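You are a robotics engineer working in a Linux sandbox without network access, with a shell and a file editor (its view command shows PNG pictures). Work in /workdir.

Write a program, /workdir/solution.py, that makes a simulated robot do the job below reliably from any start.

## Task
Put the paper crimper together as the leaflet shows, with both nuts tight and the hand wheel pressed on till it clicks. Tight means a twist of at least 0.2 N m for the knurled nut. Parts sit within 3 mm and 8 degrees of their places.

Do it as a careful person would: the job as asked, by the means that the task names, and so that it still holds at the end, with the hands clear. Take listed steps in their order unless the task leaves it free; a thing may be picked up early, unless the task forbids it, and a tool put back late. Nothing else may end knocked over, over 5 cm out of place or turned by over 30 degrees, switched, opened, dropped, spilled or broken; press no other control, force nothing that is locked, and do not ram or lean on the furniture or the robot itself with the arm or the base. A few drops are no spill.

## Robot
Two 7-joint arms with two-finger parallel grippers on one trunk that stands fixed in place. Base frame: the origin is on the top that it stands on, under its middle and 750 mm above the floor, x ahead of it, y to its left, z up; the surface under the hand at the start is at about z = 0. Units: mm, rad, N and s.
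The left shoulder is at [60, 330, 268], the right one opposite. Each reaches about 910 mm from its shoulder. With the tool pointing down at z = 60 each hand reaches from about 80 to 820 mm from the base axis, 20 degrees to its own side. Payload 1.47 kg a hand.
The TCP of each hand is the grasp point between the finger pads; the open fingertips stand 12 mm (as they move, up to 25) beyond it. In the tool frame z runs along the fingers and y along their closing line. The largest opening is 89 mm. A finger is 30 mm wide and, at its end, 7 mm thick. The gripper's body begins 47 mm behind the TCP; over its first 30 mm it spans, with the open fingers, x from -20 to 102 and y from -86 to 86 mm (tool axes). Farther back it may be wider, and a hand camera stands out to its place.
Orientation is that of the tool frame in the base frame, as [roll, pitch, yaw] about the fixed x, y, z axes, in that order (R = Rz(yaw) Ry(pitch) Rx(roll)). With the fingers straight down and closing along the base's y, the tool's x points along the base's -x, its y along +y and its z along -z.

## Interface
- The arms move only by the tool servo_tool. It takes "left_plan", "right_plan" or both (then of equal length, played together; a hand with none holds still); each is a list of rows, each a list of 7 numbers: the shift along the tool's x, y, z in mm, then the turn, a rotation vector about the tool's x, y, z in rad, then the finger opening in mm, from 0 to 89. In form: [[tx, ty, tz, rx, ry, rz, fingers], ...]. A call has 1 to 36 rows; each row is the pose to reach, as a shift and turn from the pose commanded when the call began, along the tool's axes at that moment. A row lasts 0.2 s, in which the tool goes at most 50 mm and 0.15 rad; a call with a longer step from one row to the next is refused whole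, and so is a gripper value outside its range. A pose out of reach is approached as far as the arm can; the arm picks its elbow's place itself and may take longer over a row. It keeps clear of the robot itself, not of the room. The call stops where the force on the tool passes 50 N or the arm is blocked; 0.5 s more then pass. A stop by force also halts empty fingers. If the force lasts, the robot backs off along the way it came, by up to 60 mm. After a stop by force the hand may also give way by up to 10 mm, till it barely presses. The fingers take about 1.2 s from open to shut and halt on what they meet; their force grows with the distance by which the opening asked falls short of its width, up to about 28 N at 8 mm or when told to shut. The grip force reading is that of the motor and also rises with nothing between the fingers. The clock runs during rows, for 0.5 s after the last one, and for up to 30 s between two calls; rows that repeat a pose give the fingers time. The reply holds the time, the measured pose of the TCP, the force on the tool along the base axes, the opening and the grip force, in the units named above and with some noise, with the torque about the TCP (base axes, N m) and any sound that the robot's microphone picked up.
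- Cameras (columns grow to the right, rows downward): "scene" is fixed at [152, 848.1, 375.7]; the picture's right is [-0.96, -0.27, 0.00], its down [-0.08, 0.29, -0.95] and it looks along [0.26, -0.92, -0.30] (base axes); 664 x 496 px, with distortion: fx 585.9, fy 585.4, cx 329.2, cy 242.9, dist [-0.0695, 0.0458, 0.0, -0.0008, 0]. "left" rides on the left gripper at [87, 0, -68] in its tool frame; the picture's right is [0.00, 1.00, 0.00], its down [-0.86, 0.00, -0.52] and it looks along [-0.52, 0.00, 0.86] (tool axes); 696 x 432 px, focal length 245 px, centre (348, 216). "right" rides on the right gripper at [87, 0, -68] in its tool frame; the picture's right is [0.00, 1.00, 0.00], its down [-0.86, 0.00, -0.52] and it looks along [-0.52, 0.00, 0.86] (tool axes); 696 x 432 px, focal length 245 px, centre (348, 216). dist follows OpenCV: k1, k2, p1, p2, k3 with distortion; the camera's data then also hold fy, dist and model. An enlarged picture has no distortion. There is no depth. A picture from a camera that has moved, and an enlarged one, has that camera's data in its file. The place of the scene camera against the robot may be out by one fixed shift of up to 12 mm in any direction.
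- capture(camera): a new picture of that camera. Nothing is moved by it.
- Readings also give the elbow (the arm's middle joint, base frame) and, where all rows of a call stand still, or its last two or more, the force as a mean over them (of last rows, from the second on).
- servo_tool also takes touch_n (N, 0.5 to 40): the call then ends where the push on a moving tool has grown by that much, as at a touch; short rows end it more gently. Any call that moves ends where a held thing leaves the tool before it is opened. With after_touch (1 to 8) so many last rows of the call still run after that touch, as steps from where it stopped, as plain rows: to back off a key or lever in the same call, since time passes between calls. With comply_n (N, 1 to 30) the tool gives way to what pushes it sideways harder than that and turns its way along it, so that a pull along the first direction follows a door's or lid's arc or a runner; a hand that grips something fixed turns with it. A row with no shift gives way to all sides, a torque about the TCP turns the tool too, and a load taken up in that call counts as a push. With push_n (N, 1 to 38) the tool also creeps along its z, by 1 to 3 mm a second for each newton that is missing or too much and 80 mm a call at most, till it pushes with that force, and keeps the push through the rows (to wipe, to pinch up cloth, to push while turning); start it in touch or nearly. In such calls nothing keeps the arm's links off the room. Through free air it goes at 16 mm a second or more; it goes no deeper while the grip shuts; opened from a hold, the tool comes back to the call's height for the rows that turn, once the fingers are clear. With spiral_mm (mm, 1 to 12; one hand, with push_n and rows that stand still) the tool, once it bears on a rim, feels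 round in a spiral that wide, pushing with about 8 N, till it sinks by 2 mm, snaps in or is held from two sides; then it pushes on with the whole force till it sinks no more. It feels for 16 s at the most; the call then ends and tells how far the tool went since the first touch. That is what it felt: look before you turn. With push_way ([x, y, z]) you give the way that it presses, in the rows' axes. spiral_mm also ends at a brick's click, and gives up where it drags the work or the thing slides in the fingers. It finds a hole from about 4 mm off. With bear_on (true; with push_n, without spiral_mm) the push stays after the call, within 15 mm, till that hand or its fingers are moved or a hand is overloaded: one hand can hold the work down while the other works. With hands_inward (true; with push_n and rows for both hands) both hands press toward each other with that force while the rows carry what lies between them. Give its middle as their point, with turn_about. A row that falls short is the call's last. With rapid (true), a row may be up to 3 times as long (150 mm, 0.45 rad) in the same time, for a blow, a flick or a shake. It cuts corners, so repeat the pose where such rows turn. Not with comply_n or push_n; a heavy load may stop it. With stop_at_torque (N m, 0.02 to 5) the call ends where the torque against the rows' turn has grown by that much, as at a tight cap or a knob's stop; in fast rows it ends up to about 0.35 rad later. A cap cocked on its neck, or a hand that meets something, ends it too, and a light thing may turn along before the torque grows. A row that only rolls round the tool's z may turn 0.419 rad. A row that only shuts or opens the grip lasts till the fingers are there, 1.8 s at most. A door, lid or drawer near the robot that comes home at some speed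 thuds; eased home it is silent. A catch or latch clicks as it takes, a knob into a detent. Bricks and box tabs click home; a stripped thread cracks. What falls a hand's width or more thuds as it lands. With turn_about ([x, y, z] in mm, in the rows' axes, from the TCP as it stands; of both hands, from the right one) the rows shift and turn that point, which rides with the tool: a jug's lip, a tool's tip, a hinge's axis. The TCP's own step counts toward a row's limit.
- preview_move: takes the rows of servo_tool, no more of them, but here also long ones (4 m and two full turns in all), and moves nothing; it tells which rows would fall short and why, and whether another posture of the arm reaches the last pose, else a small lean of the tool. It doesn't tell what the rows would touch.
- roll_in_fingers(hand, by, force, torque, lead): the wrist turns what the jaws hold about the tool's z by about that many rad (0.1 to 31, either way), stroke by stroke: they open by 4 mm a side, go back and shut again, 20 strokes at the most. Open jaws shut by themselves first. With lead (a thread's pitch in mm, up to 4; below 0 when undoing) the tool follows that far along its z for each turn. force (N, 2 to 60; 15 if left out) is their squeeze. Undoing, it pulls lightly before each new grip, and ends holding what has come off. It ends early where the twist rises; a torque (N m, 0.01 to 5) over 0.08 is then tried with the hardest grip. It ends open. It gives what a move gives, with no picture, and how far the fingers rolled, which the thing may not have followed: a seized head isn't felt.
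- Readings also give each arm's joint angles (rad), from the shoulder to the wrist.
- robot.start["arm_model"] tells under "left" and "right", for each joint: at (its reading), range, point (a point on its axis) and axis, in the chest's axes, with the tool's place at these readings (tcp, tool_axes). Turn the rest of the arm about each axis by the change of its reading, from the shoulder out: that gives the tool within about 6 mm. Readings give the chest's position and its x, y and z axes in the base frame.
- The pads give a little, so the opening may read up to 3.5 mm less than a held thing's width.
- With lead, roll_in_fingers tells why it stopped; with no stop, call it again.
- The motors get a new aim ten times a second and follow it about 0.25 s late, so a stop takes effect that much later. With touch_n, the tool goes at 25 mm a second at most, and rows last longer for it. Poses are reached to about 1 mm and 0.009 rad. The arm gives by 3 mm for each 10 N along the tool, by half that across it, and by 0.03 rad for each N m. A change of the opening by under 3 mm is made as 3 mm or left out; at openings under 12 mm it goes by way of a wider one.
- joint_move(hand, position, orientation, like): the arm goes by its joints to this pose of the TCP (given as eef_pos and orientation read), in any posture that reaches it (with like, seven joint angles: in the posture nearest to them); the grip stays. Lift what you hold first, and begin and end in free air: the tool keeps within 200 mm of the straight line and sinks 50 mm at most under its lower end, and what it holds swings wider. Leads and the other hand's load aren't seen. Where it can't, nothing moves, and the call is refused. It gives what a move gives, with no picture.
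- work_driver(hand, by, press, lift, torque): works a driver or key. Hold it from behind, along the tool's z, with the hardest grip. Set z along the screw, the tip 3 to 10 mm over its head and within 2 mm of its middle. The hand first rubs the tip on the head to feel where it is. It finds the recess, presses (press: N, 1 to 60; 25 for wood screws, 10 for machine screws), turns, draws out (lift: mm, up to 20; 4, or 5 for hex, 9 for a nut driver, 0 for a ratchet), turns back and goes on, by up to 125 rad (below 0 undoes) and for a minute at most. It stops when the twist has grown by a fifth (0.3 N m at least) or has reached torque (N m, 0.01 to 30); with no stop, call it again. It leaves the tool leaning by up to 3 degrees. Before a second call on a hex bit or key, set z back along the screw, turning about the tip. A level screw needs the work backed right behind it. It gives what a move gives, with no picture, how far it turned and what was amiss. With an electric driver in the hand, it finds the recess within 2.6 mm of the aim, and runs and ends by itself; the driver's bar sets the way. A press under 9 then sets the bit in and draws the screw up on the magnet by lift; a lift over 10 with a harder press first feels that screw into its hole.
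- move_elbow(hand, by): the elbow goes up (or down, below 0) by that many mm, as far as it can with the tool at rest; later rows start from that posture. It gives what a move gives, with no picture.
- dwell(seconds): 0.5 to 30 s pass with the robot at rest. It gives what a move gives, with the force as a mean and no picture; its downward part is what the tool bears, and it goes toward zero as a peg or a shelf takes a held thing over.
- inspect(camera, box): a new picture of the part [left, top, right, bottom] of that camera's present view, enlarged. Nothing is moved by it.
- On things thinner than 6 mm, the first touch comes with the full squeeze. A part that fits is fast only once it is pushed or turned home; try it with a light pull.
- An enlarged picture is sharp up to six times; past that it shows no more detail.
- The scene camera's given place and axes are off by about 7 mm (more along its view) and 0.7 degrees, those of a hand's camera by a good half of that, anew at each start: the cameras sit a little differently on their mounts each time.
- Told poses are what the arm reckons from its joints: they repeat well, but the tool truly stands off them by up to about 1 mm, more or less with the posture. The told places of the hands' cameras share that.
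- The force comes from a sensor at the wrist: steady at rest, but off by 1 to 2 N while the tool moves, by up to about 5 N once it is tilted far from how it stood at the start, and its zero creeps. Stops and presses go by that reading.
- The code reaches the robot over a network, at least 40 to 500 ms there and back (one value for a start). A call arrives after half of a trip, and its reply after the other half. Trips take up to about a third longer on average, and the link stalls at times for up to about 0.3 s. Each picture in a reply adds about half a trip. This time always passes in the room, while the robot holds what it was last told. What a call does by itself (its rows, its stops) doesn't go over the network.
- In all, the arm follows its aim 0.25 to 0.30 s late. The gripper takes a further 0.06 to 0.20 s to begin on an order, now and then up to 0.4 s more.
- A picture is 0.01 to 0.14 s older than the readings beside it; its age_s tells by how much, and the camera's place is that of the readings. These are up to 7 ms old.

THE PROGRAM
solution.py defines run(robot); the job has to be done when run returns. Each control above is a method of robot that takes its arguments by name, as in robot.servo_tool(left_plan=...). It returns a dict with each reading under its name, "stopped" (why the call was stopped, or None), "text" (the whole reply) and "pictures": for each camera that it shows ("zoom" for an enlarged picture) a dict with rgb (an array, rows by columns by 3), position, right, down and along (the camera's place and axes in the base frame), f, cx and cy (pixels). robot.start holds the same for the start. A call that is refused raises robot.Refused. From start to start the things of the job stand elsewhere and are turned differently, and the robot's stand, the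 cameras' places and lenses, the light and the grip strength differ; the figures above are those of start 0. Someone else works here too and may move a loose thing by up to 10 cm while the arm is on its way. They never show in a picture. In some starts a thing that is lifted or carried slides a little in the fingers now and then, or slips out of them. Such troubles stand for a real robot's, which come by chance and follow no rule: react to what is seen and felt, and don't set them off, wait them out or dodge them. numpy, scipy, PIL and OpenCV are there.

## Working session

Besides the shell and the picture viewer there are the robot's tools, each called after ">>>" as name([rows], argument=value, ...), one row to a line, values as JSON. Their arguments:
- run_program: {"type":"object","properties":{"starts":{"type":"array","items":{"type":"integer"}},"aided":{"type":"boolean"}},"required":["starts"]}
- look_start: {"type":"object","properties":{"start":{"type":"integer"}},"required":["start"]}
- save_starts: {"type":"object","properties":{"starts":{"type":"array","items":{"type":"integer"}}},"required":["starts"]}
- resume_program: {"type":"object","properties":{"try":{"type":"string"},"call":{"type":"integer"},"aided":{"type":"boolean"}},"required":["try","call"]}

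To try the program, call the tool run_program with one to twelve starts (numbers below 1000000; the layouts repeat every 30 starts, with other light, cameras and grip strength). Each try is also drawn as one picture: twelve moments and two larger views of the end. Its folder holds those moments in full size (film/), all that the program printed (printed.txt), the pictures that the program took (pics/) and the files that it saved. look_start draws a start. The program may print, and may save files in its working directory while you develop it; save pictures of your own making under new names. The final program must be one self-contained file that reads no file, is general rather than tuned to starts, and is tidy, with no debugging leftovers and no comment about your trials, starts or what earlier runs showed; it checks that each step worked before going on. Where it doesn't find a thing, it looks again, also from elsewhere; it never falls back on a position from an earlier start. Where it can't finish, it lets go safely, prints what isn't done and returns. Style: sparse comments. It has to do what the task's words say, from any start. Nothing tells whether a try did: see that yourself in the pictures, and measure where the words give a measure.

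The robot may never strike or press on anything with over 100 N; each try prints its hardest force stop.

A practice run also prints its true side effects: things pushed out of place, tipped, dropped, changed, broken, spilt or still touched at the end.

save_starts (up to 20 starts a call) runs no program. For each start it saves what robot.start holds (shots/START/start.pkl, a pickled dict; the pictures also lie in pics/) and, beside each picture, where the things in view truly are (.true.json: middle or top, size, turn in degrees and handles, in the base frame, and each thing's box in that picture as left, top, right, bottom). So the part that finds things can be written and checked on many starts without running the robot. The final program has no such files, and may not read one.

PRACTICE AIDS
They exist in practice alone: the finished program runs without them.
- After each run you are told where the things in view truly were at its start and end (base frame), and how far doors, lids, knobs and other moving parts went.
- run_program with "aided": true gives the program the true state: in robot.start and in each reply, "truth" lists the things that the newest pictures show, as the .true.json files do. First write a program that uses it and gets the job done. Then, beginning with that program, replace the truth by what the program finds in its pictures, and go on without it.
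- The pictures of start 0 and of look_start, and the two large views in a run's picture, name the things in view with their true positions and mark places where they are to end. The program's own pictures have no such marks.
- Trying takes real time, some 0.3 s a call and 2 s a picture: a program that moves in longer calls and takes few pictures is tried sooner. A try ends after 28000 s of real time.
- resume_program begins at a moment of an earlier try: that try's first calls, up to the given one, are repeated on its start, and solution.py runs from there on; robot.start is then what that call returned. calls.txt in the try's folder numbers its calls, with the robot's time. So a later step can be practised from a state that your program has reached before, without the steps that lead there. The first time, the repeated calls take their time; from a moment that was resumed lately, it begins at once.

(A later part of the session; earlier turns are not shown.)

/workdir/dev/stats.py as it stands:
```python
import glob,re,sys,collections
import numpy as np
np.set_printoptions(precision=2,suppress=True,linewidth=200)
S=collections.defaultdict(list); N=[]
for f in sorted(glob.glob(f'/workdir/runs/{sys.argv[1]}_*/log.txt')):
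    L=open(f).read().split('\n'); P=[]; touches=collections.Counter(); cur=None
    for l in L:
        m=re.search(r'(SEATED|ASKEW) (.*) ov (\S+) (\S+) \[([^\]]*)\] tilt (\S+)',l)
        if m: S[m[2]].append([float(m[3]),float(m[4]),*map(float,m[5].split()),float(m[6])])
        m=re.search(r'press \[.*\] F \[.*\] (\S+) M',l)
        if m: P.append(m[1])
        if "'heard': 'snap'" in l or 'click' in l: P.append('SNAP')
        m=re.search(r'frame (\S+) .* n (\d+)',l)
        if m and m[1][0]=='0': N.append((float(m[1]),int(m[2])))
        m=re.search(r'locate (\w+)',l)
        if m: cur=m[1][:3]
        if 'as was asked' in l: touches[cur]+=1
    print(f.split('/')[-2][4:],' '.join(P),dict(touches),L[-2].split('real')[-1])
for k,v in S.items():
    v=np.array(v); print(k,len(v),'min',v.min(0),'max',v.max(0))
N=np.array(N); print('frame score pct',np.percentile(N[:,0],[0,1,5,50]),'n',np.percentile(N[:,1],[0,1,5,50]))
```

>>> run_program(starts=[123,124,125,126,128,129,130,132,133,134,135,197])

```text
start 123: the program ran to its end; ended at 1196 s after 563 calls; force stops 0; side effects: none; picture: runs/045_start123/film.png
truly, at the start (base frame, mm): crimper frame middle [280.0, 13.0, 70.0], turned 103.0 degrees; bearing block middle [352.0, -169.0, 22.0], turned -166.0 degrees; pressure block middle [195.0, -364.0, 22.0], turned 24.0 degrees; bearing block middle [360.0, -391.0, 22.0], turned -48.0 degrees; pressure block middle [261.0, -421.0, 22.0], turned -7.0 degrees; drive roller middle [212.0, 323.0, 23.0], turned -177.0 degrees; top roller middle [301.0, 338.0, 23.0], turned -177.0 degrees; bridge plate middle [190.0, -259.0, 23.0], turned -89.0 degrees; knurled nut middle [349.0, -231.0, 19.0], turned 30.0 degrees; knurled nut middle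 [360.0, -280.0, 19.0], turned -15.0 degrees; hand wheel middle [348.0, 221.0, 22.0], turned -25.0 degrees; glue nozzle middle [480.0, -345.0, 169.0], turned to 120.0 degrees (shut 0.0, open 120.0); glue bottle collar middle [480.0, -345.0, 150.0], turned -128.0 degrees; glue bottle middle [480.0, -345.0, 78.0], turned -128.0 degrees; wide three-petal cone middle [432.0, 96.0, 18.0], its own corners [[397.0, 130.0, 16.0], [405.0, 57.0, 9.0], [423.0, 57.0, 30.0], [458.0, 102.0, 3.0]], 49% lying open; bird house ornament middle [509.0, -607.0, 138.0], turned -144.0 degrees
truly, at the end (base frame, mm): crimper frame middle [279.0, 13.0, 70.0], turned 103.0 degrees; bearing block middle [268.0, 63.0, 27.0], turned -77.0 degrees; pressure block middle [268.0, 62.0, 97.0], turned 103.0 degrees; bearing block middle [290.0, -36.0, 27.0], turned -78.0 degrees; pressure block middle [290.0, -35.0, 97.0], turned -77.0 degrees; drive roller middle [281.0, 4.0, 48.0], turned 13.0 degrees; top roller middle [279.0, 15.0, 76.0], turned -167.0 degrees; bridge plate middle [280.0, 14.0, 125.0], turned -77.0 degrees; knurled nut middle [251.0, 58.0, 130.0], turned 12.0 degrees; knurled nut middle [307.0, -32.0, 130.0], turned -44.0 degrees; hand wheel middle [296.0, -62.0, 48.0], turned 13.0 degrees; rose bouquet middle [427.0, -811.0, 145.0], turned -90.0 degrees; bird house ornament middle [509.0, -607.0, 138.0], turned -144.0 degrees; sixty second key middle [207.0, -589.0, 99.0], slid to -0.0 (shut 0.0, open 2.0); thirty second key middle [207.0, -559.0, 99.0], slid to -0.0 (shut 0.0, open 2.0); small banana bunch middle [637.0, -790.0, 231.0], turned 6.0 degrees
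truly, parts that move: glue nozzle turns from 0 (shut) to 120 (open) degrees: 120 at the start, 120 to 120 on the way, 120 at the end; thirty second key slides from 0 (shut) to 2 (open) mm: -0 at the start, -0 to -0 on the way, -0 at the end; sixty second key slides from 0 (shut) to 2 (open) mm: -0 at the start, -0 to -0 on the way, -0 at the end
The crimper is together.

start 124: the program ran to its end; ended at 1102 s after 609 calls; force stops 0; side effects: none; picture: runs/045_start124/film.png
truly, at the start (base frame, mm): crimper frame middle [315.0, 27.0, 70.0], turned -77.0 degrees; bearing block middle [381.0, -276.0, 10.0], turned -123.0 degrees; pressure block middle [294.0, -217.0, 22.0], turned 151.0 degrees; bearing block middle [183.0, -247.0, 22.0], turned -68.0 degrees; pressure block middle [344.0, -314.0, 22.0], turned 12.0 degrees; drive roller middle [204.0, 316.0, 23.0], turned -171.0 degrees; top roller middle [291.0, 340.0, 23.0], turned -171.0 degrees; bridge plate middle [343.0, -148.0, 23.0], turned -174.0 degrees; knurled nut middle [268.0, -423.0, 19.0], turned -165.0 degrees; knurled nut middle [345.0, -397.0, 19.0], turned 66.0 degrees; hand wheel middle [354.0, 230.0, 22.0], turned -31.0 degrees; glue nozzle middle [480.0, -345.0, 169.0], turned to 120.0 degrees (shut 0.0, open 120.0); glue bottle collar middle [480.0, -345.0, 150.0], turned -128.0 degrees; glue bottle middle [480.0, -345.0, 78.0], turned -128.0 degrees; wide three-petal cone middle [432.0, 96.0, 18.0], its own corners [[397.0, 130.0, 16.0], [405.0, 57.0, 9.0], [423.0, 57.0, 30.0], [458.0, 102.0, 3.0]], 49% lying open; narrow three-petal cone middle [429.0, 14.0, 27.0], its own corners [[403.0, 43.0, 2.0], [417.0, -24.0, 2.0], [454.0, -14.0, 2.0], [460.0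, 41.0, 1.0]], 67% lying open
truly, at the end (base frame, mm): crimper frame middle [315.0, 27.0, 70.0], turned -77.0 degrees; bearing block middle [304.0, 76.0, 27.0], turned -77.0 degrees; pressure block middle [304.0, 75.0, 97.0], turned -77.0 degrees; drive roller middle [313.0, 36.0, 48.0], turned -167.0 degrees; top roller middle [315.0, 25.0, 76.0], turned -167.0 degrees; bridge plate middle [315.0, 27.0, 125.0], turned 103.0 degrees; knurled nut middle [287.0, 72.0, 130.0], turned 175.0 degrees; knurled nut middle [343.0, -18.0, 130.0], turned 36.0 degrees; hand wheel middle [297.0, 102.0, 48.0], turned -167.0 degrees; rose bouquet middle [427.0, -811.0, 145.0], turned -90.0 degrees; bird house ornament middle [509.0, -607.0, 138.0], turned -144.0 degrees; sixty second key middle [207.0, -589.0, 99.0], slid to -0.0 (shut 0.0, open 2.0); thirty second key middle [207.0, -559.0, 99.0], slid to -0.0 (shut 0.0, open 2.0); small banana bunch middle [637.0, -790.0, 231.0], turned 6.0 degrees; faceted vase middle [428.0, -812.0, 86.0], turned -90.0 degrees; oval sign middle [500.0, -595.0, 91.0], turned -144.0 degrees
truly, parts that move: glue nozzle turns from 0 (shut) to 120 (open) degrees: 120 at the start, 120 to 120 on the way, 120 at the end; thirty second key slides from 0 (shut) to 2 (open) mm: -0 at the start, -0 to -0 on the way, -0 at the end; sixty second key slides from 0 (shut) to 2 (open) mm: -0 at the start, -0 to -0 on the way, -0 at the end
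bearing block: the bearing block can't be placed as it is held
The crimper is together.

start 125: the program ran to its end; ended at 1762 s after 877 calls; force stops 0; side effects: none; picture: runs/045_start125/film.png
truly, at the start (base frame, mm): crimper frame middle [260.0, -38.0, 70.0], turned -26.0 degrees; bearing block middle [309.0, -272.0, 22.0], turned 124.0 degrees; pressure block middle [199.0, -327.0, 22.0], turned -177.0 degrees; bearing block middle [391.0, -381.0, 10.0], turned -122.0 degrees; pressure block middle [280.0, -418.0, 22.0], turned 119.0 degrees; drive roller middle [208.0, 297.0, 23.0], turned -176.0 degrees; top roller middle [297.0, 315.0, 23.0], turned -176.0 degrees; bridge plate middle [240.0, -215.0, 23.0], turned -88.0 degrees; knurled nut middle [250.0, -311.0, 19.0], turned 76.0 degrees; knurled nut middle [232.0, -394.0, 19.0], turned 38.0 degrees; hand wheel middle [332.0, 184.0, 22.0], turned -109.0 degrees; sixty second key middle [207.0, -589.0, 99.0], slid to -0.0 (shut 0.0, open 2.0); thirty second key middle [207.0, -559.0, 99.0], slid to -0.0 (shut 0.0, open 2.0); rose bouquet middle [427.0, -811.0, 145.0], turned -90.0 degrees; nail lamp middle [249.0, -564.0, 50.0], turned -90.0 degrees; wide three-petal cone middle [432.0, 97.0, 18.0], its own corners [[397.0, 130.0, 16.0], [405.0, 57.0, 9.0], [423.0, 57.0, 30.0], [458.0, 103.0, 3.0]], 49% lying open
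truly, at the end (base frame, mm): crimper frame middle [260.0, -38.0, 70.0], turned -26.0 degrees; bearing block middle [215.0, -16.0, 27.0], turned 154.0 degrees; pressure block middle [305.0, -59.0, 97.0], turned 154.0 degrees; bearing block middle [305.0, -60.0, 27.0], turned -26.0 degrees; pressure block middle [216.0, -17.0, 97.0], turned 154.0 degrees; drive roller middle [269.0, -43.0, 48.0], turned 64.0 degrees; top roller middle [260.0, -38.0, 76.0], turned -116.0 degrees; bridge plate middle [261.0, -38.0, 125.0], turned -26.0 degrees; knurled nut middle [208.0, -32.0, 130.0], turned 58.0 degrees; knurled nut middle [313.0, -44.0, 130.0], turned 12.0 degrees; hand wheel middle [330.0, -72.0, 48.0], turned -116.0 degrees; rose bouquet middle [427.0, -811.0, 145.0], turned -90.0 degrees; bird house ornament middle [509.0, -607.0, 138.0], turned -144.0 degrees; sixty second key middle [207.0, -589.0, 99.0], slid to -0.0 (shut 0.0, open 2.0); thirty second key middle [207.0, -559.0, 99.0], slid to -0.0 (shut 0.0, open 2.0); small banana bunch middle [637.0, -790.0, 231.0], turned 6.0 degrees
truly, parts that move: sixty second key slides from 0 (shut) to 2 (open) mm: -0 at the start, -0 to -0 on the way, -0 at the end; thirty second key slides from 0 (shut) to 2 (open) mm: -0 at the start, -0 to -0 on the way, -0 at the end; glue nozzle turns from 0 (shut) to 120 (open) degrees: 120 at the start, 120 to 120 on the way, 120 at the end
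bearing block: it slipped out of the fingers
bearing block: it is not seen on its seat
bearing block: it slipped out of the fingers
bearing block: it is not seen on its seat
The crimper is together.

start 126: the program ran to its end; ended at 1067 s after 583 calls; force stops 0; side effects: none; picture: runs/045_start126/film.png
truly, at the start (base frame, mm): crimper frame middle [259.0, -7.0, 70.0], turned -74.0 degrees; bearing block middle [274.0, -343.0, 22.0], turned -16.0 degrees; pressure block middle [354.0, -282.0, 22.0], turned -82.0 degrees; bearing block middle [384.0, -375.0, 10.0], turned 108.0 degrees; pressure block middle [208.0, -395.0, 22.0], turned -28.0 degrees; drive roller middle [210.0, 314.0, 23.0], turned -172.0 degrees; top roller middle [297.0, 337.0, 23.0], turned -172.0 degrees; bridge plate middle [240.0, -215.0, 23.0], turned -88.0 degrees; knurled nut middle [325.0, -420.0, 19.0], turned 50.0 degrees; knurled nut middle [188.0, -343.0, 19.0], turned 131.0 degrees; hand wheel middle [196.0, 170.0, 22.0], turned 113.0 degrees; glue nozzle middle [480.0, -345.0, 169.0], turned to 120.0 degrees (shut 0.0, open 120.0); glue bottle collar middle [480.0, -345.0, 150.0], turned -128.0 degrees; bird house ornament middle [509.0, -607.0, 138.0], turned -144.0 degrees; glue bottle middle [480.0, -345.0, 78.0], turned -128.0 degrees; oval sign middle [500.0, -595.0, 91.0], turned -144.0 degrees
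truly, at the end (base frame, mm): crimper frame middle [259.0, -7.0, 70.0], turned -74.0 degrees; bearing block middle [245.0, 42.0, 27.0], turned -74.0 degrees; bearing block middle [273.0, -55.0, 27.0], turned -75.0 degrees; pressure block middle [273.0, -55.0, 97.0], turned -74.0 degrees; drive roller middle [261.0, -16.0, 48.0], turned 16.0 degrees; top roller middle [259.0, -6.0, 76.0], turned -164.0 degrees; bridge plate middle [260.0, -7.0, 125.0], turned -74.0 degrees; knurled nut middle [229.0, 37.0, 130.0], turned 22.0 degrees; knurled nut middle [289.0, -50.0, 130.0], turned 109.0 degrees; hand wheel middle [279.0, -81.0, 48.0], turned -164.0 degrees; rose bouquet middle [427.0, -811.0, 145.0], turned -90.0 degrees; bird house ornament middle [509.0, -607.0, 138.0], turned -144.0 degrees; sixty second key middle [207.0, -589.0, 99.0], slid to -0.0 (shut 0.0, open 2.0); thirty second key middle [207.0, -559.0, 99.0], slid to -0.0 (shut 0.0, open 2.0); small banana bunch middle [637.0, -790.0, 231.0], turned 6.0 degrees; faceted vase middle [428.0, -812.0, 86.0], turned -90.0 degrees
truly, parts that move: glue nozzle turns from 0 (shut) to 120 (open) degrees: 120 at the start, 120 to 120 on the way, 120 at the end; sixty second key slides from 0 (shut) to 2 (open) mm: -0 at the start, -0 to -0 on the way, -0 at the end; thirty second key slides from 0 (shut) to 2 (open) mm: -0 at the start, -0 to -0 on the way, -0 at the end
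The crimper is together.

start 128: the program ran to its end; ended at 956 s after 555 calls; force stops 0; side effects: none; picture: runs/045_start128/film.png
truly, at the start (base frame, mm): crimper frame middle [299.0, -14.0, 70.0], turned -108.0 degrees; bearing block middle [246.0, -366.0, 22.0], turned 87.0 degrees; pressure block middle [263.0, -407.0, 22.0], turned 12.0 degrees; bearing block middle [329.0, -236.0, 22.0], turned 81.0 degrees; pressure block middle [366.0, -301.0, 22.0], turned 7.0 degrees; drive roller middle [197.0, 288.0, 23.0], turned 180.0 degrees; top roller middle [287.0, 299.0, 23.0], turned 180.0 degrees; bridge plate middle [226.0, -192.0, 23.0], turned -83.0 degrees; knurled nut middle [184.0, -394.0, 19.0], turned -118.0 degrees; knurled nut middle [342.0, -357.0, 19.0], turned -7.0 degrees; hand wheel middle [342.0, 196.0, 22.0], turned 12.0 degrees; sixty second key middle [207.0, -589.0, 99.0], slid to -0.0 (shut 0.0, open 2.0); thirty second key middle [207.0, -559.0, 99.0], slid to -0.0 (shut 0.0, open 2.0); gel pot lid middle [50.0, -730.0, 33.0], turned -90.0 degrees; narrow three-petal cone middle [429.0, 14.0, 27.0], its own corners [[403.0, 43.0, 2.0], [417.0, -24.0, 2.0], [454.0, -14.0, 2.0], [460.0, 41.0, 1.0]], 67% lying open; gel pot middle [50.0, -730.0, 18.0], turned -90.0 degrees
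truly, at the end (base frame, mm): crimper frame middle [299.0, -13.0, 70.0], turned -109.0 degrees; pressure block middle [315.0, 34.0, 97.0], turned 71.0 degrees; bearing block middle [315.0, 34.0, 27.0], turned 71.0 degrees; pressure block middle [283.0, -60.0, 97.0], turned 71.0 degrees; drive roller middle [296.0, -22.0, 48.0], turned -19.0 degrees; top roller middle [299.0, -12.0, 76.0], turned 161.0 degrees; bridge plate middle [299.0, -12.0, 125.0], turned -108.0 degrees; knurled nut middle [299.0, 39.0, 130.0], turned -145.0 degrees; knurled nut middle [299.0, -66.0, 130.0], turned -26.0 degrees; hand wheel middle [274.0, -86.0, 48.0], turned -19.0 degrees; rose bouquet middle [427.0, -811.0, 145.0], turned -90.0 degrees; bird house ornament middle [509.0, -607.0, 138.0], turned -144.0 degrees; sixty second key middle [207.0, -589.0, 99.0], slid to -0.0 (shut 0.0, open 2.0); thirty second key middle [207.0, -559.0, 99.0], slid to -0.0 (shut 0.0, open 2.0); small banana bunch middle [637.0, -790.0, 231.0], turned 6.0 degrees; faceted vase middle [428.0, -812.0, 86.0], turned -90.0 degrees
truly, parts that move: sixty second key slides from 0 (shut) to 2 (open) mm: -0 at the start, -0 to -0 on the way, -0 at the end; thirty second key slides from 0 (shut) to 2 (open) mm: -0 at the start, -0 to -0 on the way, -0 at the end; glue nozzle turns from 0 (shut) to 120 (open) degrees: 120 at the start, 120 to 120 on the way, 120 at the end
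The crimper is together.

start 129: the program ran to its end; ended at 1131 s after 618 calls; force stops 0; side effects: none; picture: runs/045_start129/film.png
truly, at the start (base frame, mm): crimper frame middle [257.0, -3.0, 70.0], turned -165.0 degrees; bearing block middle [345.0, -313.0, 22.0], turned -145.0 degrees; pressure block middle [230.0, -261.0, 22.0], turned 27.0 degrees; bearing block middle [277.0, -338.0, 22.0], turned 164.0 degrees; pressure block middle [338.0, -367.0, 22.0], turned 16.0 degrees; drive roller middle [218.0, 309.0, 23.0], turned 180.0 degrees; top roller middle [308.0, 320.0, 23.0], turned 180.0 degrees; bridge plate middle [246.0, -168.0, 23.0], turned 142.0 degrees; knurled nut middle [377.0, -225.0, 19.0], turned -76.0 degrees; knurled nut middle [227.0, -336.0, 19.0], turned 67.0 degrees; hand wheel middle [221.0, 199.0, 22.0], turned 12.0 degrees; glue nozzle middle [480.0, -345.0, 169.0], turned to 120.0 degrees (shut 0.0, open 120.0); glue bottle collar middle [480.0, -345.0, 150.0], turned -128.0 degrees; glue bottle middle [480.0, -345.0, 78.0], turned -128.0 degrees; wide three-petal cone middle [432.0, 96.0, 18.0], its own corners [[397.0, 130.0, 16.0], [405.0, 57.0, 9.0], [423.0, 57.0, 30.0], [458.0, 102.0, 3.0]], 49% lying open; narrow three-petal cone middle [429.0, 14.0, 27.0], its own corners [[403.0, 43.0, 2.0], [417.0, -24.0, 2.0], [454.0, -14.0, 2.0], [460.0, 41.0, 1.0]], 67% lying open
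truly, at the end (base frame, mm): crimper frame middle [257.0, -3.0, 70.0], turned -165.0 degrees; bearing block middle [306.0, 11.0, 27.0], turned -165.0 degrees; pressure block middle [306.0, 11.0, 97.0], turned 15.0 degrees; drive roller middle [266.0, 0.0, 48.0], turned 106.0 degrees; top roller middle [257.0, -3.0, 76.0], turned 106.0 degrees; bridge plate middle [258.0, -3.0, 125.0], turned -165.0 degrees; knurled nut middle [301.0, 27.0, 130.0], turned 54.0 degrees; hand wheel middle [331.0, 18.0, 48.0], turned 106.0 degrees; rose bouquet middle [427.0, -811.0, 145.0], turned -90.0 degrees; bird house ornament middle [509.0, -607.0, 138.0], turned -144.0 degrees; sixty second key middle [207.0, -589.0, 99.0], slid to -0.0 (shut 0.0, open 2.0); thirty second key middle [207.0, -559.0, 99.0], slid to -0.0 (shut 0.0, open 2.0); small banana bunch middle [637.0, -790.0, 231.0], turned 6.0 degrees; faceted vase middle [428.0, -812.0, 86.0], turned -90.0 degrees; oval sign middle [500.0, -595.0, 91.0], turned -144.0 degrees; nail lamp middle [248.0, -564.0, 50.0], turned -90.0 degrees
truly, parts that move: glue nozzle turns from 0 (shut) to 120 (open) degrees: 120 at the start, 120 to 120 on the way, 120 at the end; sixty second key slides from 0 (shut) to 2 (open) mm: -0 at the start, -0 to -0 on the way, -0 at the end; thirty second key slides from 0 (shut) to 2 (open) mm: -0 at the start, -0 to -0 on the way, -0 at the end
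bearing block: it slipped out of the fingers
The crimper is together.

start 130: the program ran to its end; ended at 1058 s after 644 calls; force stops 0; side effects: none; picture: runs/045_start130/film.png
truly, at the start (base frame, mm): crimper frame middle [260.0, -27.0, 70.0], turned -96.0 degrees; bearing block middle [380.0, -309.0, 13.0], turned 72.0 degrees; pressure block middle [377.0, -206.0, 17.0], turned -77.0 degrees; bearing block middle [297.0, -226.0, 22.0], turned -93.0 degrees; pressure block middle [358.0, -333.0, 22.0], turned -128.0 degrees; drive roller middle [184.0, 315.0, 23.0], turned 179.0 degrees; top roller middle [274.0, 325.0, 23.0], turned 179.0 degrees; bridge plate middle [182.0, -207.0, 23.0], turned 143.0 degrees; knurled nut middle [308.0, -171.0, 19.0], turned -145.0 degrees; knurled nut middle [315.0, -276.0, 19.0], turned 75.0 degrees; hand wheel middle [295.0, 140.0, 22.0], turned -40.0 degrees; glue nozzle middle [480.0, -345.0, 169.0], turned to 120.0 degrees (shut 0.0, open 120.0); glue bottle collar middle [480.0, -345.0, 150.0], turned -128.0 degrees; wide three-petal cone middle [432.0, 96.0, 18.0], its own corners [[397.0, 130.0, 16.0], [405.0, 57.0, 9.0], [423.0, 57.0, 30.0], [458.0, 102.0, 3.0]], 49% lying open; glue bottle middle [480.0, -345.0, 78.0], turned -128.0 degrees; flattened three-petal cone middle [509.0, 186.0, 12.0], its own corners [[501.0, 207.0, 1.0], [474.0, 158.0, 0.0], [560.0, 142.0, 5.0], [505.0, 208.0, 3.0]], 62% lying open
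truly, at the end (base frame, mm): crimper frame middle [260.0, -26.0, 70.0], turned -96.0 degrees; bearing block middle [265.0, 24.0, 27.0], turned -96.0 degrees; pressure block middle [264.0, 23.0, 97.0], turned -96.0 degrees; drive roller middle [260.0, -17.0, 48.0], turned 174.0 degrees; top roller middle [259.0, -28.0, 76.0], turned 174.0 degrees; bridge plate middle [259.0, -27.0, 125.0], turned 84.0 degrees; knurled nut middle [272.0, -78.0, 130.0], turned -173.0 degrees; knurled nut middle [248.0, 25.0, 130.0], turned 59.0 degrees; hand wheel middle [267.0, 50.0, 48.0], turned 174.0 degrees; rose bouquet middle [427.0, -811.0, 145.0], turned -90.0 degrees; bird house ornament middle [509.0, -607.0, 138.0], turned -144.0 degrees; sixty second key middle [207.0, -589.0, 99.0], slid to -0.0 (shut 0.0, open 2.0); thirty second key middle [207.0, -559.0, 99.0], slid to -0.0 (shut 0.0, open 2.0); small banana bunch middle [637.0, -790.0, 231.0], turned 6.0 degrees; faceted vase middle [428.0, -812.0, 86.0], turned -90.0 degrees; oval sign middle [500.0, -595.0, 91.0], turned -144.0 degrees
truly, parts that move: glue nozzle turns from 0 (shut) to 120 (open) degrees: 120 at the start, 120 to 120 on the way, 120 at the end; thirty second key slides from 0 (shut) to 2 (open) mm: -0 at the start, -0 to -0 on the way, -0 at the end; sixty second key slides from 0 (shut) to 2 (open) mm: -0 at the start, -0 to -0 on the way, -0 at the end
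bearing block: it slipped out of the fingers
The crimper is together.

start 132: the program ran to its end; ended at 1143 s after 640 calls; force stops 0; side effects: none; picture: runs/045_start132/film.png
truly, at the start (base frame, mm): crimper frame middle [231.0, -8.0, 70.0], turned -98.0 degrees; bearing block middle [260.0, -335.0, 22.0], turned -3.0 degrees; pressure block middle [266.0, -288.0, 22.0], turned -41.0 degrees; bearing block middle [335.0, -129.0, 22.0], turned -42.0 degrees; pressure block middle [377.0, -176.0, 22.0], turned 154.0 degrees; drive roller middle [218.0, 280.0, 23.0], turned -175.0 degrees; top roller middle [307.0, 299.0, 23.0], turned -175.0 degrees; bridge plate middle [239.0, -202.0, 23.0], turned -178.0 degrees; knurled nut middle [368.0, -394.0, 19.0], turned 142.0 degrees; knurled nut middle [191.0, -348.0, 19.0], turned -91.0 degrees; hand wheel middle [388.0, 237.0, 14.0], turned -99.0 degrees; wide three-petal cone middle [432.0, 97.0, 18.0], its own corners [[397.0, 130.0, 16.0], [405.0, 57.0, 9.0], [423.0, 57.0, 30.0], [458.0, 103.0, 3.0]], 49% lying open; flattened three-petal cone middle [509.0, 186.0, 12.0], its own corners [[501.0, 208.0, 1.0], [474.0, 158.0, 0.0], [560.0, 142.0, 5.0], [505.0, 208.0, 3.0]], 62% lying open; glue nozzle middle [480.0, -345.0, 169.0], turned to 120.0 degrees (shut 0.0, open 120.0); narrow three-petal cone middle [429.0, 14.0, 27.0], its own corners [[403.0, 43.0, 2.0], [417.0, -24.0, 2.0], [454.0, -14.0, 2.0], [460.0, 41.0, 1.0]], 67% lying open; glue bottle collar middle [480.0, -345.0, 150.0], turned -128.0 degrees
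truly, at the end (base frame, mm): crimper frame middle [230.0, -8.0, 70.0], turned -98.0 degrees; bearing block middle [238.0, 42.0, 27.0], turned -98.0 degrees; pressure block middle [237.0, 41.0, 97.0], turned -98.0 degrees; bearing block middle [223.0, -58.0, 27.0], turned -98.0 degrees; drive roller middle [232.0, 1.0, 48.0], turned 172.0 degrees; top roller middle [231.0, -10.0, 76.0], turned 172.0 degrees; bridge plate middle [230.0, -8.0, 125.0], turned -98.0 degrees; knurled nut middle [221.0, 44.0, 130.0], turned 121.0 degrees; knurled nut middle [240.0, -60.0, 130.0], turned -107.0 degrees; hand wheel middle [242.0, 68.0, 48.0], turned -8.0 degrees; rose bouquet middle [427.0, -811.0, 145.0], turned -90.0 degrees; bird house ornament middle [509.0, -607.0, 138.0], turned -144.0 degrees; sixty second key middle [207.0, -589.0, 99.0], slid to -0.0 (shut 0.0, open 2.0); thirty second key middle [207.0, -559.0, 99.0], slid to -0.0 (shut 0.0, open 2.0); small banana bunch middle [637.0, -790.0, 231.0], turned 6.0 degrees; faceted vase middle [428.0, -812.0, 86.0], turned -90.0 degrees
truly, parts that move: glue nozzle turns from 0 (shut) to 120 (open) degrees: 120 at the start, 120 to 120 on the way, 120 at the end; sixty second key slides from 0 (shut) to 2 (open) mm: -0 at the start, -0 to -0 on the way, -0 at the end; thirty second key slides from 0 (shut) to 2 (open) mm: -0 at the start, -0 to -0 on the way, -0 at the end
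bearing block: it slipped out of the fingers
The crimper is together.

start 133: the program ran to its end; ended at 1772 s after 1048 calls; force stops 0; side effects: none; picture: runs/045_start133/film.png
truly, at the start (base frame, mm): crimper frame middle [215.0, -19.0, 70.0], turned 167.0 degrees; bearing block middle [391.0, -209.0, 10.0], turned 179.0 degrees; pressure block middle [210.0, -431.0, 22.0], turned 70.0 degrees; bearing block middle [248.0, -312.0, 22.0], turned -14.0 degrees; pressure block middle [354.0, -116.0, 10.0], turned -38.0 degrees; drive roller middle [201.0, 316.0, 23.0], turned -178.0 degrees; top roller middle [290.0, 330.0, 23.0], turned -178.0 degrees; bridge plate middle [190.0, -184.0, 23.0], turned 150.0 degrees; knurled nut middle [207.0, -325.0, 19.0], turned -4.0 degrees; knurled nut middle [294.0, -352.0, 19.0], turned -123.0 degrees; hand wheel middle [196.0, 170.0, 22.0], turned 40.0 degrees; glue nozzle middle [480.0, -345.0, 169.0], turned to 120.0 degrees (shut 0.0, open 120.0); glue bottle collar middle [480.0, -345.0, 150.0], turned -128.0 degrees; glue bottle middle [480.0, -345.0, 78.0], turned -128.0 degrees; parts board middle [262.0, -285.0, 5.0], turned -90.0 degrees; paper bud middle [520.0, -169.0, 4.0], its own corners [[504.0, -158.0, 5.0], [502.0, -172.0, 5.0], [535.0, -175.0, 2.0], [536.0, -171.0, 2.0]], 100% lying open
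truly, at the end (base frame, mm): crimper frame middle [215.0, -19.0, 70.0], turned 167.0 degrees; bearing block middle [264.0, -30.0, 27.0], turned -13.0 degrees; bearing block middle [165.0, -7.0, 27.0], turned -13.0 degrees; pressure block middle [263.0, -30.0, 97.0], turned -13.0 degrees; drive roller middle [224.0, -21.0, 48.0], turned 77.0 degrees; top roller middle [214.0, -19.0, 76.0], turned -103.0 degrees; bridge plate middle [215.0, -19.0, 125.0], turned 167.0 degrees; knurled nut middle [162.0, -24.0, 130.0], turned -13.0 degrees; knurled nut middle [267.0, -13.0, 130.0], turned -143.0 degrees; hand wheel middle [290.0, -36.0, 48.0], turned -80.0 degrees; rose bouquet middle [427.0, -811.0, 145.0], turned -90.0 degrees; bird house ornament middle [509.0, -607.0, 138.0], turned -144.0 degrees; sixty second key middle [207.0, -589.0, 99.0], slid to -0.0 (shut 0.0, open 2.0); thirty second key middle [207.0, -559.0, 99.0], slid to -0.0 (shut 0.0, open 2.0); small banana bunch middle [637.0, -790.0, 231.0], turned 6.0 degrees; faceted vase middle [428.0, -812.0, 86.0], turned -90.0 degrees
truly, parts that move: glue nozzle turns from 0 (shut) to 120 (open) degrees: 120 at the start, 120 to 120 on the way, 120 at the end; thirty second key slides from 0 (shut) to 2 (open) mm: -0 at the start, -0 to -0 on the way, -0 at the end; sixty second key slides from 0 (shut) to 2 (open) mm: -0 at the start, -0 to -0 on the way, -0 at the end
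pressure block: it slipped out of the fingers
bridge plate: it does not go in
bridge plate: it does not go in
nut: it slipped out of the fingers
hand wheel: it slipped out of the fingers
The crimper is together.

start 134: the program ran to its end; ended at 1196 s after 710 calls; force stops 0; side effects: none; picture: runs/045_start134/film.png
truly, at the start (base frame, mm): crimper frame middle [303.0, 37.0, 70.0], turned -171.0 degrees; bearing block middle [323.0, -267.0, 22.0], turned -172.0 degrees; pressure block middle [184.0, -395.0, 22.0], turned -19.0 degrees; bearing block middle [347.0, -155.0, 22.0], turned -8.0 degrees; pressure block middle [264.0, -377.0, 22.0], turned -115.0 degrees; drive roller middle [213.0, 310.0, 23.0], turned -173.0 degrees; top roller middle [301.0, 332.0, 23.0], turned -173.0 degrees; bridge plate middle [195.0, -172.0, 23.0], turned 66.0 degrees; knurled nut middle [342.0, -401.0, 19.0], turned 39.0 degrees; knurled nut middle [220.0, -316.0, 19.0], turned -41.0 degrees; hand wheel middle [337.0, 216.0, 22.0], turned 137.0 degrees; glue nozzle middle [480.0, -345.0, 169.0], turned to 120.0 degrees (shut 0.0, open 120.0); glue bottle collar middle [480.0, -345.0, 150.0], turned -128.0 degrees; wide three-petal cone middle [432.0, 96.0, 18.0], its own corners [[397.0, 130.0, 16.0], [405.0, 57.0, 9.0], [423.0, 57.0, 30.0], [458.0, 102.0, 3.0]], 49% lying open; narrow three-petal cone middle [429.0, 14.0, 27.0], its own corners [[403.0, 43.0, 2.0], [417.0, -24.0, 2.0], [454.0, -14.0, 2.0], [460.0, 41.0, 1.0]], 67% lying open; flattened three-petal cone middle [509.0, 186.0, 12.0], its own corners [[501.0, 207.0, 1.0], [474.0, 158.0, 0.0], [560.0, 142.0, 5.0], [505.0, 208.0, 3.0]], 62% lying open
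truly, at the end (base frame, mm): crimper frame middle [302.0, 38.0, 70.0], turned -170.0 degrees; bearing block middle [351.0, 47.0, 27.0], turned -170.0 degrees; pressure block middle [253.0, 29.0, 97.0], turned 10.0 degrees; bearing block middle [252.0, 29.0, 27.0], turned 10.0 degrees; pressure block middle [350.0, 46.0, 97.0], turned -170.0 degrees; drive roller middle [311.0, 39.0, 48.0], turned 100.0 degrees; top roller middle [302.0, 37.0, 76.0], turned 100.0 degrees; bridge plate middle [301.0, 38.0, 125.0], turned 10.0 degrees; knurled nut middle [348.0, 63.0, 130.0], turned -83.0 degrees; knurled nut middle [256.0, 12.0, 130.0], turned -67.0 degrees; hand wheel middle [378.0, 51.0, 48.0], turned -80.0 degrees; rose bouquet middle [427.0, -811.0, 145.0], turned -90.0 degrees; bird house ornament middle [509.0, -607.0, 138.0], turned -144.0 degrees; sixty second key middle [207.0, -589.0, 99.0], slid to -0.0 (shut 0.0, open 2.0); thirty second key middle [207.0, -559.0, 99.0], slid to -0.0 (shut 0.0, open 2.0); small banana bunch middle [637.0, -790.0, 231.0], turned 6.0 degrees
truly, parts that move: glue nozzle turns from 0 (shut) to 120 (open) degrees: 120 at the start, 120 to 120 on the way, 120 at the end; sixty second key slides from 0 (shut) to 2 (open) mm: -0 at the start, -0 to -0 on the way, -0 at the end; thirty second key slides from 0 (shut) to 2 (open) mm: -0 at the start, -0 to -0 on the way, -0 at the end
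pressure block: the fingers did not close on it
nut: it slipped out of the fingers
nut: it is not on its stud
The crimper is together.

start 135: the program ran to its end; ended at 1588 s after 820 calls; force stops 0; side effects: none; picture: runs/045_start135/film.png
truly, at the start (base frame, mm): crimper frame middle [229.0, -22.0, 70.0], turned 148.0 degrees; bearing block middle [324.0, -165.0, 22.0], turned -84.0 degrees; pressure block middle [320.0, -416.0, 22.0], turned 177.0 degrees; bearing block middle [348.0, -375.0, 22.0], turned -42.0 degrees; pressure block middle [194.0, -368.0, 22.0], turned -93.0 degrees; drive roller middle [209.0, 314.0, 23.0], turned -174.0 degrees; top roller middle [297.0, 334.0, 23.0], turned -174.0 degrees; bridge plate middle [203.0, -255.0, 23.0], turned 105.0 degrees; knurled nut middle [332.0, -218.0, 19.0], turned 153.0 degrees; knurled nut middle [205.0, -409.0, 19.0], turned 30.0 degrees; hand wheel middle [324.0, 196.0, 22.0], turned 32.0 degrees; glue nozzle middle [480.0, -345.0, 169.0], turned to 120.0 degrees (shut 0.0, open 120.0); glue bottle collar middle [480.0, -345.0, 150.0], turned -128.0 degrees; narrow three-petal cone middle [429.0, 14.0, 27.0], its own corners [[403.0, 43.0, 2.0], [417.0, -24.0, 2.0], [454.0, -14.0, 2.0], [460.0, 41.0, 1.0]], 67% lying open; wide three-petal cone middle [432.0, 96.0, 18.0], its own corners [[397.0, 130.0, 16.0], [405.0, 57.0, 9.0], [423.0, 57.0, 30.0], [458.0, 102.0, 3.0]], 49% lying open; glue bottle middle [480.0, -345.0, 78.0], turned -128.0 degrees
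truly, at the end (base frame, mm): crimper frame middle [229.0, -21.0, 70.0], turned 149.0 degrees; bearing block middle [186.0, 5.0, 27.0], turned -31.0 degrees; pressure block middle [186.0, 5.0, 97.0], turned 149.0 degrees; bearing block middle [272.0, -47.0, 27.0], turned -31.0 degrees; pressure block middle [272.0, -47.0, 97.0], turned -31.0 degrees; drive roller middle [237.0, -27.0, 48.0], turned 59.0 degrees; top roller middle [228.0, -21.0, 76.0], turned -121.0 degrees; bridge plate middle [229.0, -20.0, 125.0], turned 149.0 degrees; knurled nut middle [177.0, -10.0, 130.0], turned 122.0 degrees; knurled nut middle [281.0, -33.0, 130.0], turned -5.0 degrees; hand wheel middle [295.0, -62.0, 48.0], turned 59.0 degrees; rose bouquet middle [427.0, -811.0, 145.0], turned -90.0 degrees; bird house ornament middle [509.0, -607.0, 138.0], turned -144.0 degrees; sixty second key middle [207.0, -589.0, 99.0], slid to -0.0 (shut 0.0, open 2.0); thirty second key middle [207.0, -559.0, 99.0], slid to -0.0 (shut 0.0, open 2.0); small banana bunch middle [637.0, -790.0, 231.0], turned 6.0 degrees
truly, parts that move: glue nozzle turns from 0 (shut) to 120 (open) degrees: 120 at the start, 120 to 120 on the way, 120 at the end; sixty second key slides from 0 (shut) to 2 (open) mm: -0 at the start, -0 to -0 on the way, -0 at the end; thirty second key slides from 0 (shut) to 2 (open) mm: -0 at the start, -0 to -0 on the way, -0 at the end
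bearing block: the fingers did not close on it
pressure block: it slipped out of the fingers
pressure block: it is not seen on its seat
nut: it slipped out of the fingers
nut: the frame was not found
The crimper is together.

start 197: the program ran to its end; ended at 1021 s after 567 calls; force stops 0; side effects: none; picture: runs/045_start197/film.png
truly, at the start (base frame, mm): crimper frame middle [295.0, -21.0, 70.0], turned -156.0 degrees; bearing block middle [350.0, -341.0, 22.0], turned -96.0 degrees; pressure block middle [379.0, -400.0, 18.0], turned -118.0 degrees; bearing block middle [315.0, -287.0, 22.0], turned -52.0 degrees; pressure block middle [207.0, -396.0, 22.0], turned 49.0 degrees; drive roller middle [210.0, 308.0, 23.0], turned 172.0 degrees; top roller middle [301.0, 307.0, 23.0], turned 172.0 degrees; bridge plate middle [192.0, -217.0, 23.0], turned 19.0 degrees; knurled nut middle [287.0, -350.0, 19.0], turned 35.0 degrees; knurled nut middle [299.0, -172.0, 19.0], turned 10.0 degrees; hand wheel middle [384.0, 362.0, 14.0], turned 92.0 degrees; glue nozzle middle [480.0, -345.0, 169.0], turned to 120.0 degrees (shut 0.0, open 120.0); glue bottle collar middle [480.0, -345.0, 150.0], turned -128.0 degrees; glue bottle middle [480.0, -345.0, 78.0], turned -128.0 degrees; parts board middle [262.0, -285.0, 5.0], turned -90.0 degrees; paper bud middle [520.0, -169.0, 4.0], its own corners [[504.0, -158.0, 5.0], [502.0, -172.0, 5.0], [535.0, -175.0, 2.0], [536.0, -171.0, 2.0]], 100% lying open
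truly, at the end (base frame, mm): crimper frame middle [295.0, -21.0, 70.0], turned -156.0 degrees; bearing block middle [342.0, -1.0, 27.0], turned -156.0 degrees; pressure block middle [250.0, -41.0, 97.0], turned -156.0 degrees; bearing block middle [250.0, -41.0, 27.0], turned 22.0 degrees; pressure block middle [342.0, -1.0, 97.0], turned 24.0 degrees; drive roller middle [287.0, -25.0, 48.0], turned -66.0 degrees; top roller middle [296.0, -22.0, 76.0], turned 114.0 degrees; bridge plate middle [295.0, -22.0, 125.0], turned 24.0 degrees; knurled nut middle [334.0, 15.0, 130.0], turned 29.0 degrees; knurled nut middle [256.0, -57.0, 130.0], turned -16.0 degrees; hand wheel middle [225.0, -53.0, 48.0], turned -66.0 degrees; rose bouquet middle [427.0, -811.0, 145.0], turned -90.0 degrees; bird house ornament middle [509.0, -607.0, 138.0], turned -144.0 degrees; sixty second key middle [207.0, -589.0, 99.0], slid to -0.0 (shut 0.0, open 2.0); thirty second key middle [207.0, -559.0, 99.0], slid to -0.0 (shut 0.0, open 2.0); small banana bunch middle [637.0, -790.0, 231.0], turned 6.0 degrees
truly, parts that move: glue nozzle turns from 0 (shut) to 120 (open) degrees: 120 at the start, 120 to 120 on the way, 120 at the end; thirty second key slides from 0 (shut) to 2 (open) mm: -0 at the start, -0 to -0 on the way, -0 at the end; sixty second key slides from 0 (shut) to 2 (open) mm: -0 at the start, -0 to -0 on the way, -0 at the end
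pressure block: the fingers did not close on it
The crimper is together.
```

```bash
cd /workdir && python dev/stats.py 045 2>&1 | tail -40; for s in 129; do grep -n "SEATED" runs/045_start$s/log.txt | tail -20; done
```

```text
start123 3.9 7.0 10.6 13.5 16.7 17.7 SNAP 13.0 {'bea': 1}  1986 cpu 79 grip 28.8
start124 2.1 4.8 8.1 11.0 15.8 18.3 21.3 SNAP 9.2 {}  1892 cpu 79 grip 28.5
start125 2.4 4.9 7.4 8.4 12.4 15.0 17.5 SNAP 12.6 {'bea': 2}  2795 cpu 127 grip 26.6
start126 2.9 6.4 8.4 11.6 14.8 18.8 SNAP 11.4 {'nut': 3}  1931 cpu 84 grip 25.7
start128 3.5 5.9 7.4 10.3 13.1 17.7 19.4 SNAP 13.1 {'nut': 1}  1688 cpu 80 grip 28.8
start129 1.7 2.7 5.7 10.2 12.5 16.4 20.7 SNAP 13.8 {'han': 1}  2060 cpu 86 grip 28.6
start130 6.0 8.1 13.5 15.7 SNAP 8.8 {'bea': 1, 'han': 3}  1924 cpu 80 grip 28.7
start132 2.4 7.8 10.4 15.1 16.0 SNAP 8.1 {'nut': 5, 'han': 7}  2138 cpu 82 grip 28.8
start133 3.1 5.5 5.1 9.7 12.3 16.5 19.0 21.5 SNAP 15.8 {'bea': 3, 'pre': 1, 'bri': 22, 'nut': 3}  3201 cpu 148 grip 28.9
start134 4.5 6.2 7.8 11.0 12.7 16.9 19.7 20.8 SNAP 16.2 {}  2126 cpu 118 grip 28.7
start135 5.6 8.5 10.6 14.0 18.1 19.6 SNAP 14.3 {'bea': 4, 'pre': 4, 'nut': 4}  2661 cpu 148 grip 26.7
start197 4.4 9.0 11.9 16.9 19.4 SNAP 12.7 {}  1757 cpu 84 grip 28.6
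bearing block 24 min [ 0.5   0.75 -0.8  -0.4  -1.9   0.  ] max [ 0.96  0.87  0.9   0.6  -0.2   0.01]
drive roller 12 min [ 0.85  0.76 -1.8  -0.6  -0.5   0.  ] max [ 0.94  0.82  1.8   0.7  -0.    0.  ]
top roller 13 min [ 0.73  0.75 -1.7  -0.8  -2.2   0.  ] max [ 0.9   0.83  1.9   1.   -1.1   0.  ]
pressure block 24 min [ 0.66  0.73 -0.6  -0.4  -2.4   0.  ] max [0.96 0.87 0.8  0.4  0.2  0.01]
bridge plate 12 min [ 0.97  0.67 -0.9  -0.9  -0.4   0.  ] max [0.99 0.8  0.9  0.9  0.1  0.01]
nut 24 min [ 0.52  0.58 -1.   -0.4  -1.4   0.  ] max [0.74 0.71 0.6  0.2  0.8  0.01]
hand wheel 12 min [ 0.62  0.43 -1.5  -0.4  -2.6   0.  ] max [0.9  0.72 0.6  1.1  2.9  0.03]
frame score pct [0.43 0.48 0.55 0.67] n [ 89.    96.37 160.8  361.  ]
14:#81 153s SEATED bearing block ov 0.75 0.76 [ 0.3  0.1 -1.2] tilt 0.005 [0.76, 0.53]
38:#204 364s SEATED bearing block ov 0.74 0.81 [-0.8 -0.3 -1.2] tilt 0.009 [0.81, 0.58]
51:#241 436s SEATED drive roller ov 0.93 0.79 [ 1.8 -0.6 -0.3] tilt 0.002 [0.79, 0.27, 0.63, 0.79]
63:#276 504s SEATED top roller ov 0.9 0.81 [ 1.9 -0.8 -1.3] tilt 0.004 [0.81, 0.33, 0.8, 0.75]
75:#312 564s SEATED pressure block ov 0.83 0.81 [-0.2 -0.1 -0.8] tilt 0.015 [0.81, 0.8]
87:#347 620s SEATED pressure block ov 0.84 0.73 [-0.4  0.2 -1.2] tilt 0.014 [0.73, 0.47]
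99:#382 680s SEATED bridge plate ov 0.98 0.73 [ 0.5 -0.1 -0.1] tilt 0.001 [0.73, 0.26, 0.73, 0.73]
116:#470 845s SEATED nut ov 0.72 0.63 [ 0.5 -0.   0.7] tilt 0.003 [0.63, 0.22]
133:#555 1013s SEATED nut ov 0.72 0.65 [ 0.6 -0.1 -1.3] tilt 0.004 [0.65, 0.25]
162:#617 1127s SEATED hand wheel ov 0.9 0.63 [-0.3  1.1 -1.4] tilt 0.010 [0.63, 0.52, 0.45, 0.54]
```

```bash
cd /workdir && cat dev/mk && wc -l src/*.py && diff -r src /tmp/src_045 && echo same
```

```text
#!/bin/sh
cd /workdir; if [ "$1" = final ]; then cat src/*.py > solution.py; else cat src/*.py dev/log.py "$@" > solution.py; fi; python -c "import ast;ast.parse(open('/workdir/solution.py').read())"; python -m pyflakes solution.py 2>/dev/null | head
  225 src/a_geom.py
  171 src/b_vision.py
  272 src/c_arm.py
   71 src/d_parts.py
  158 src/e_table.py
  192 src/f_plan.py
  665 src/g_job.py
 1754 total
same
```

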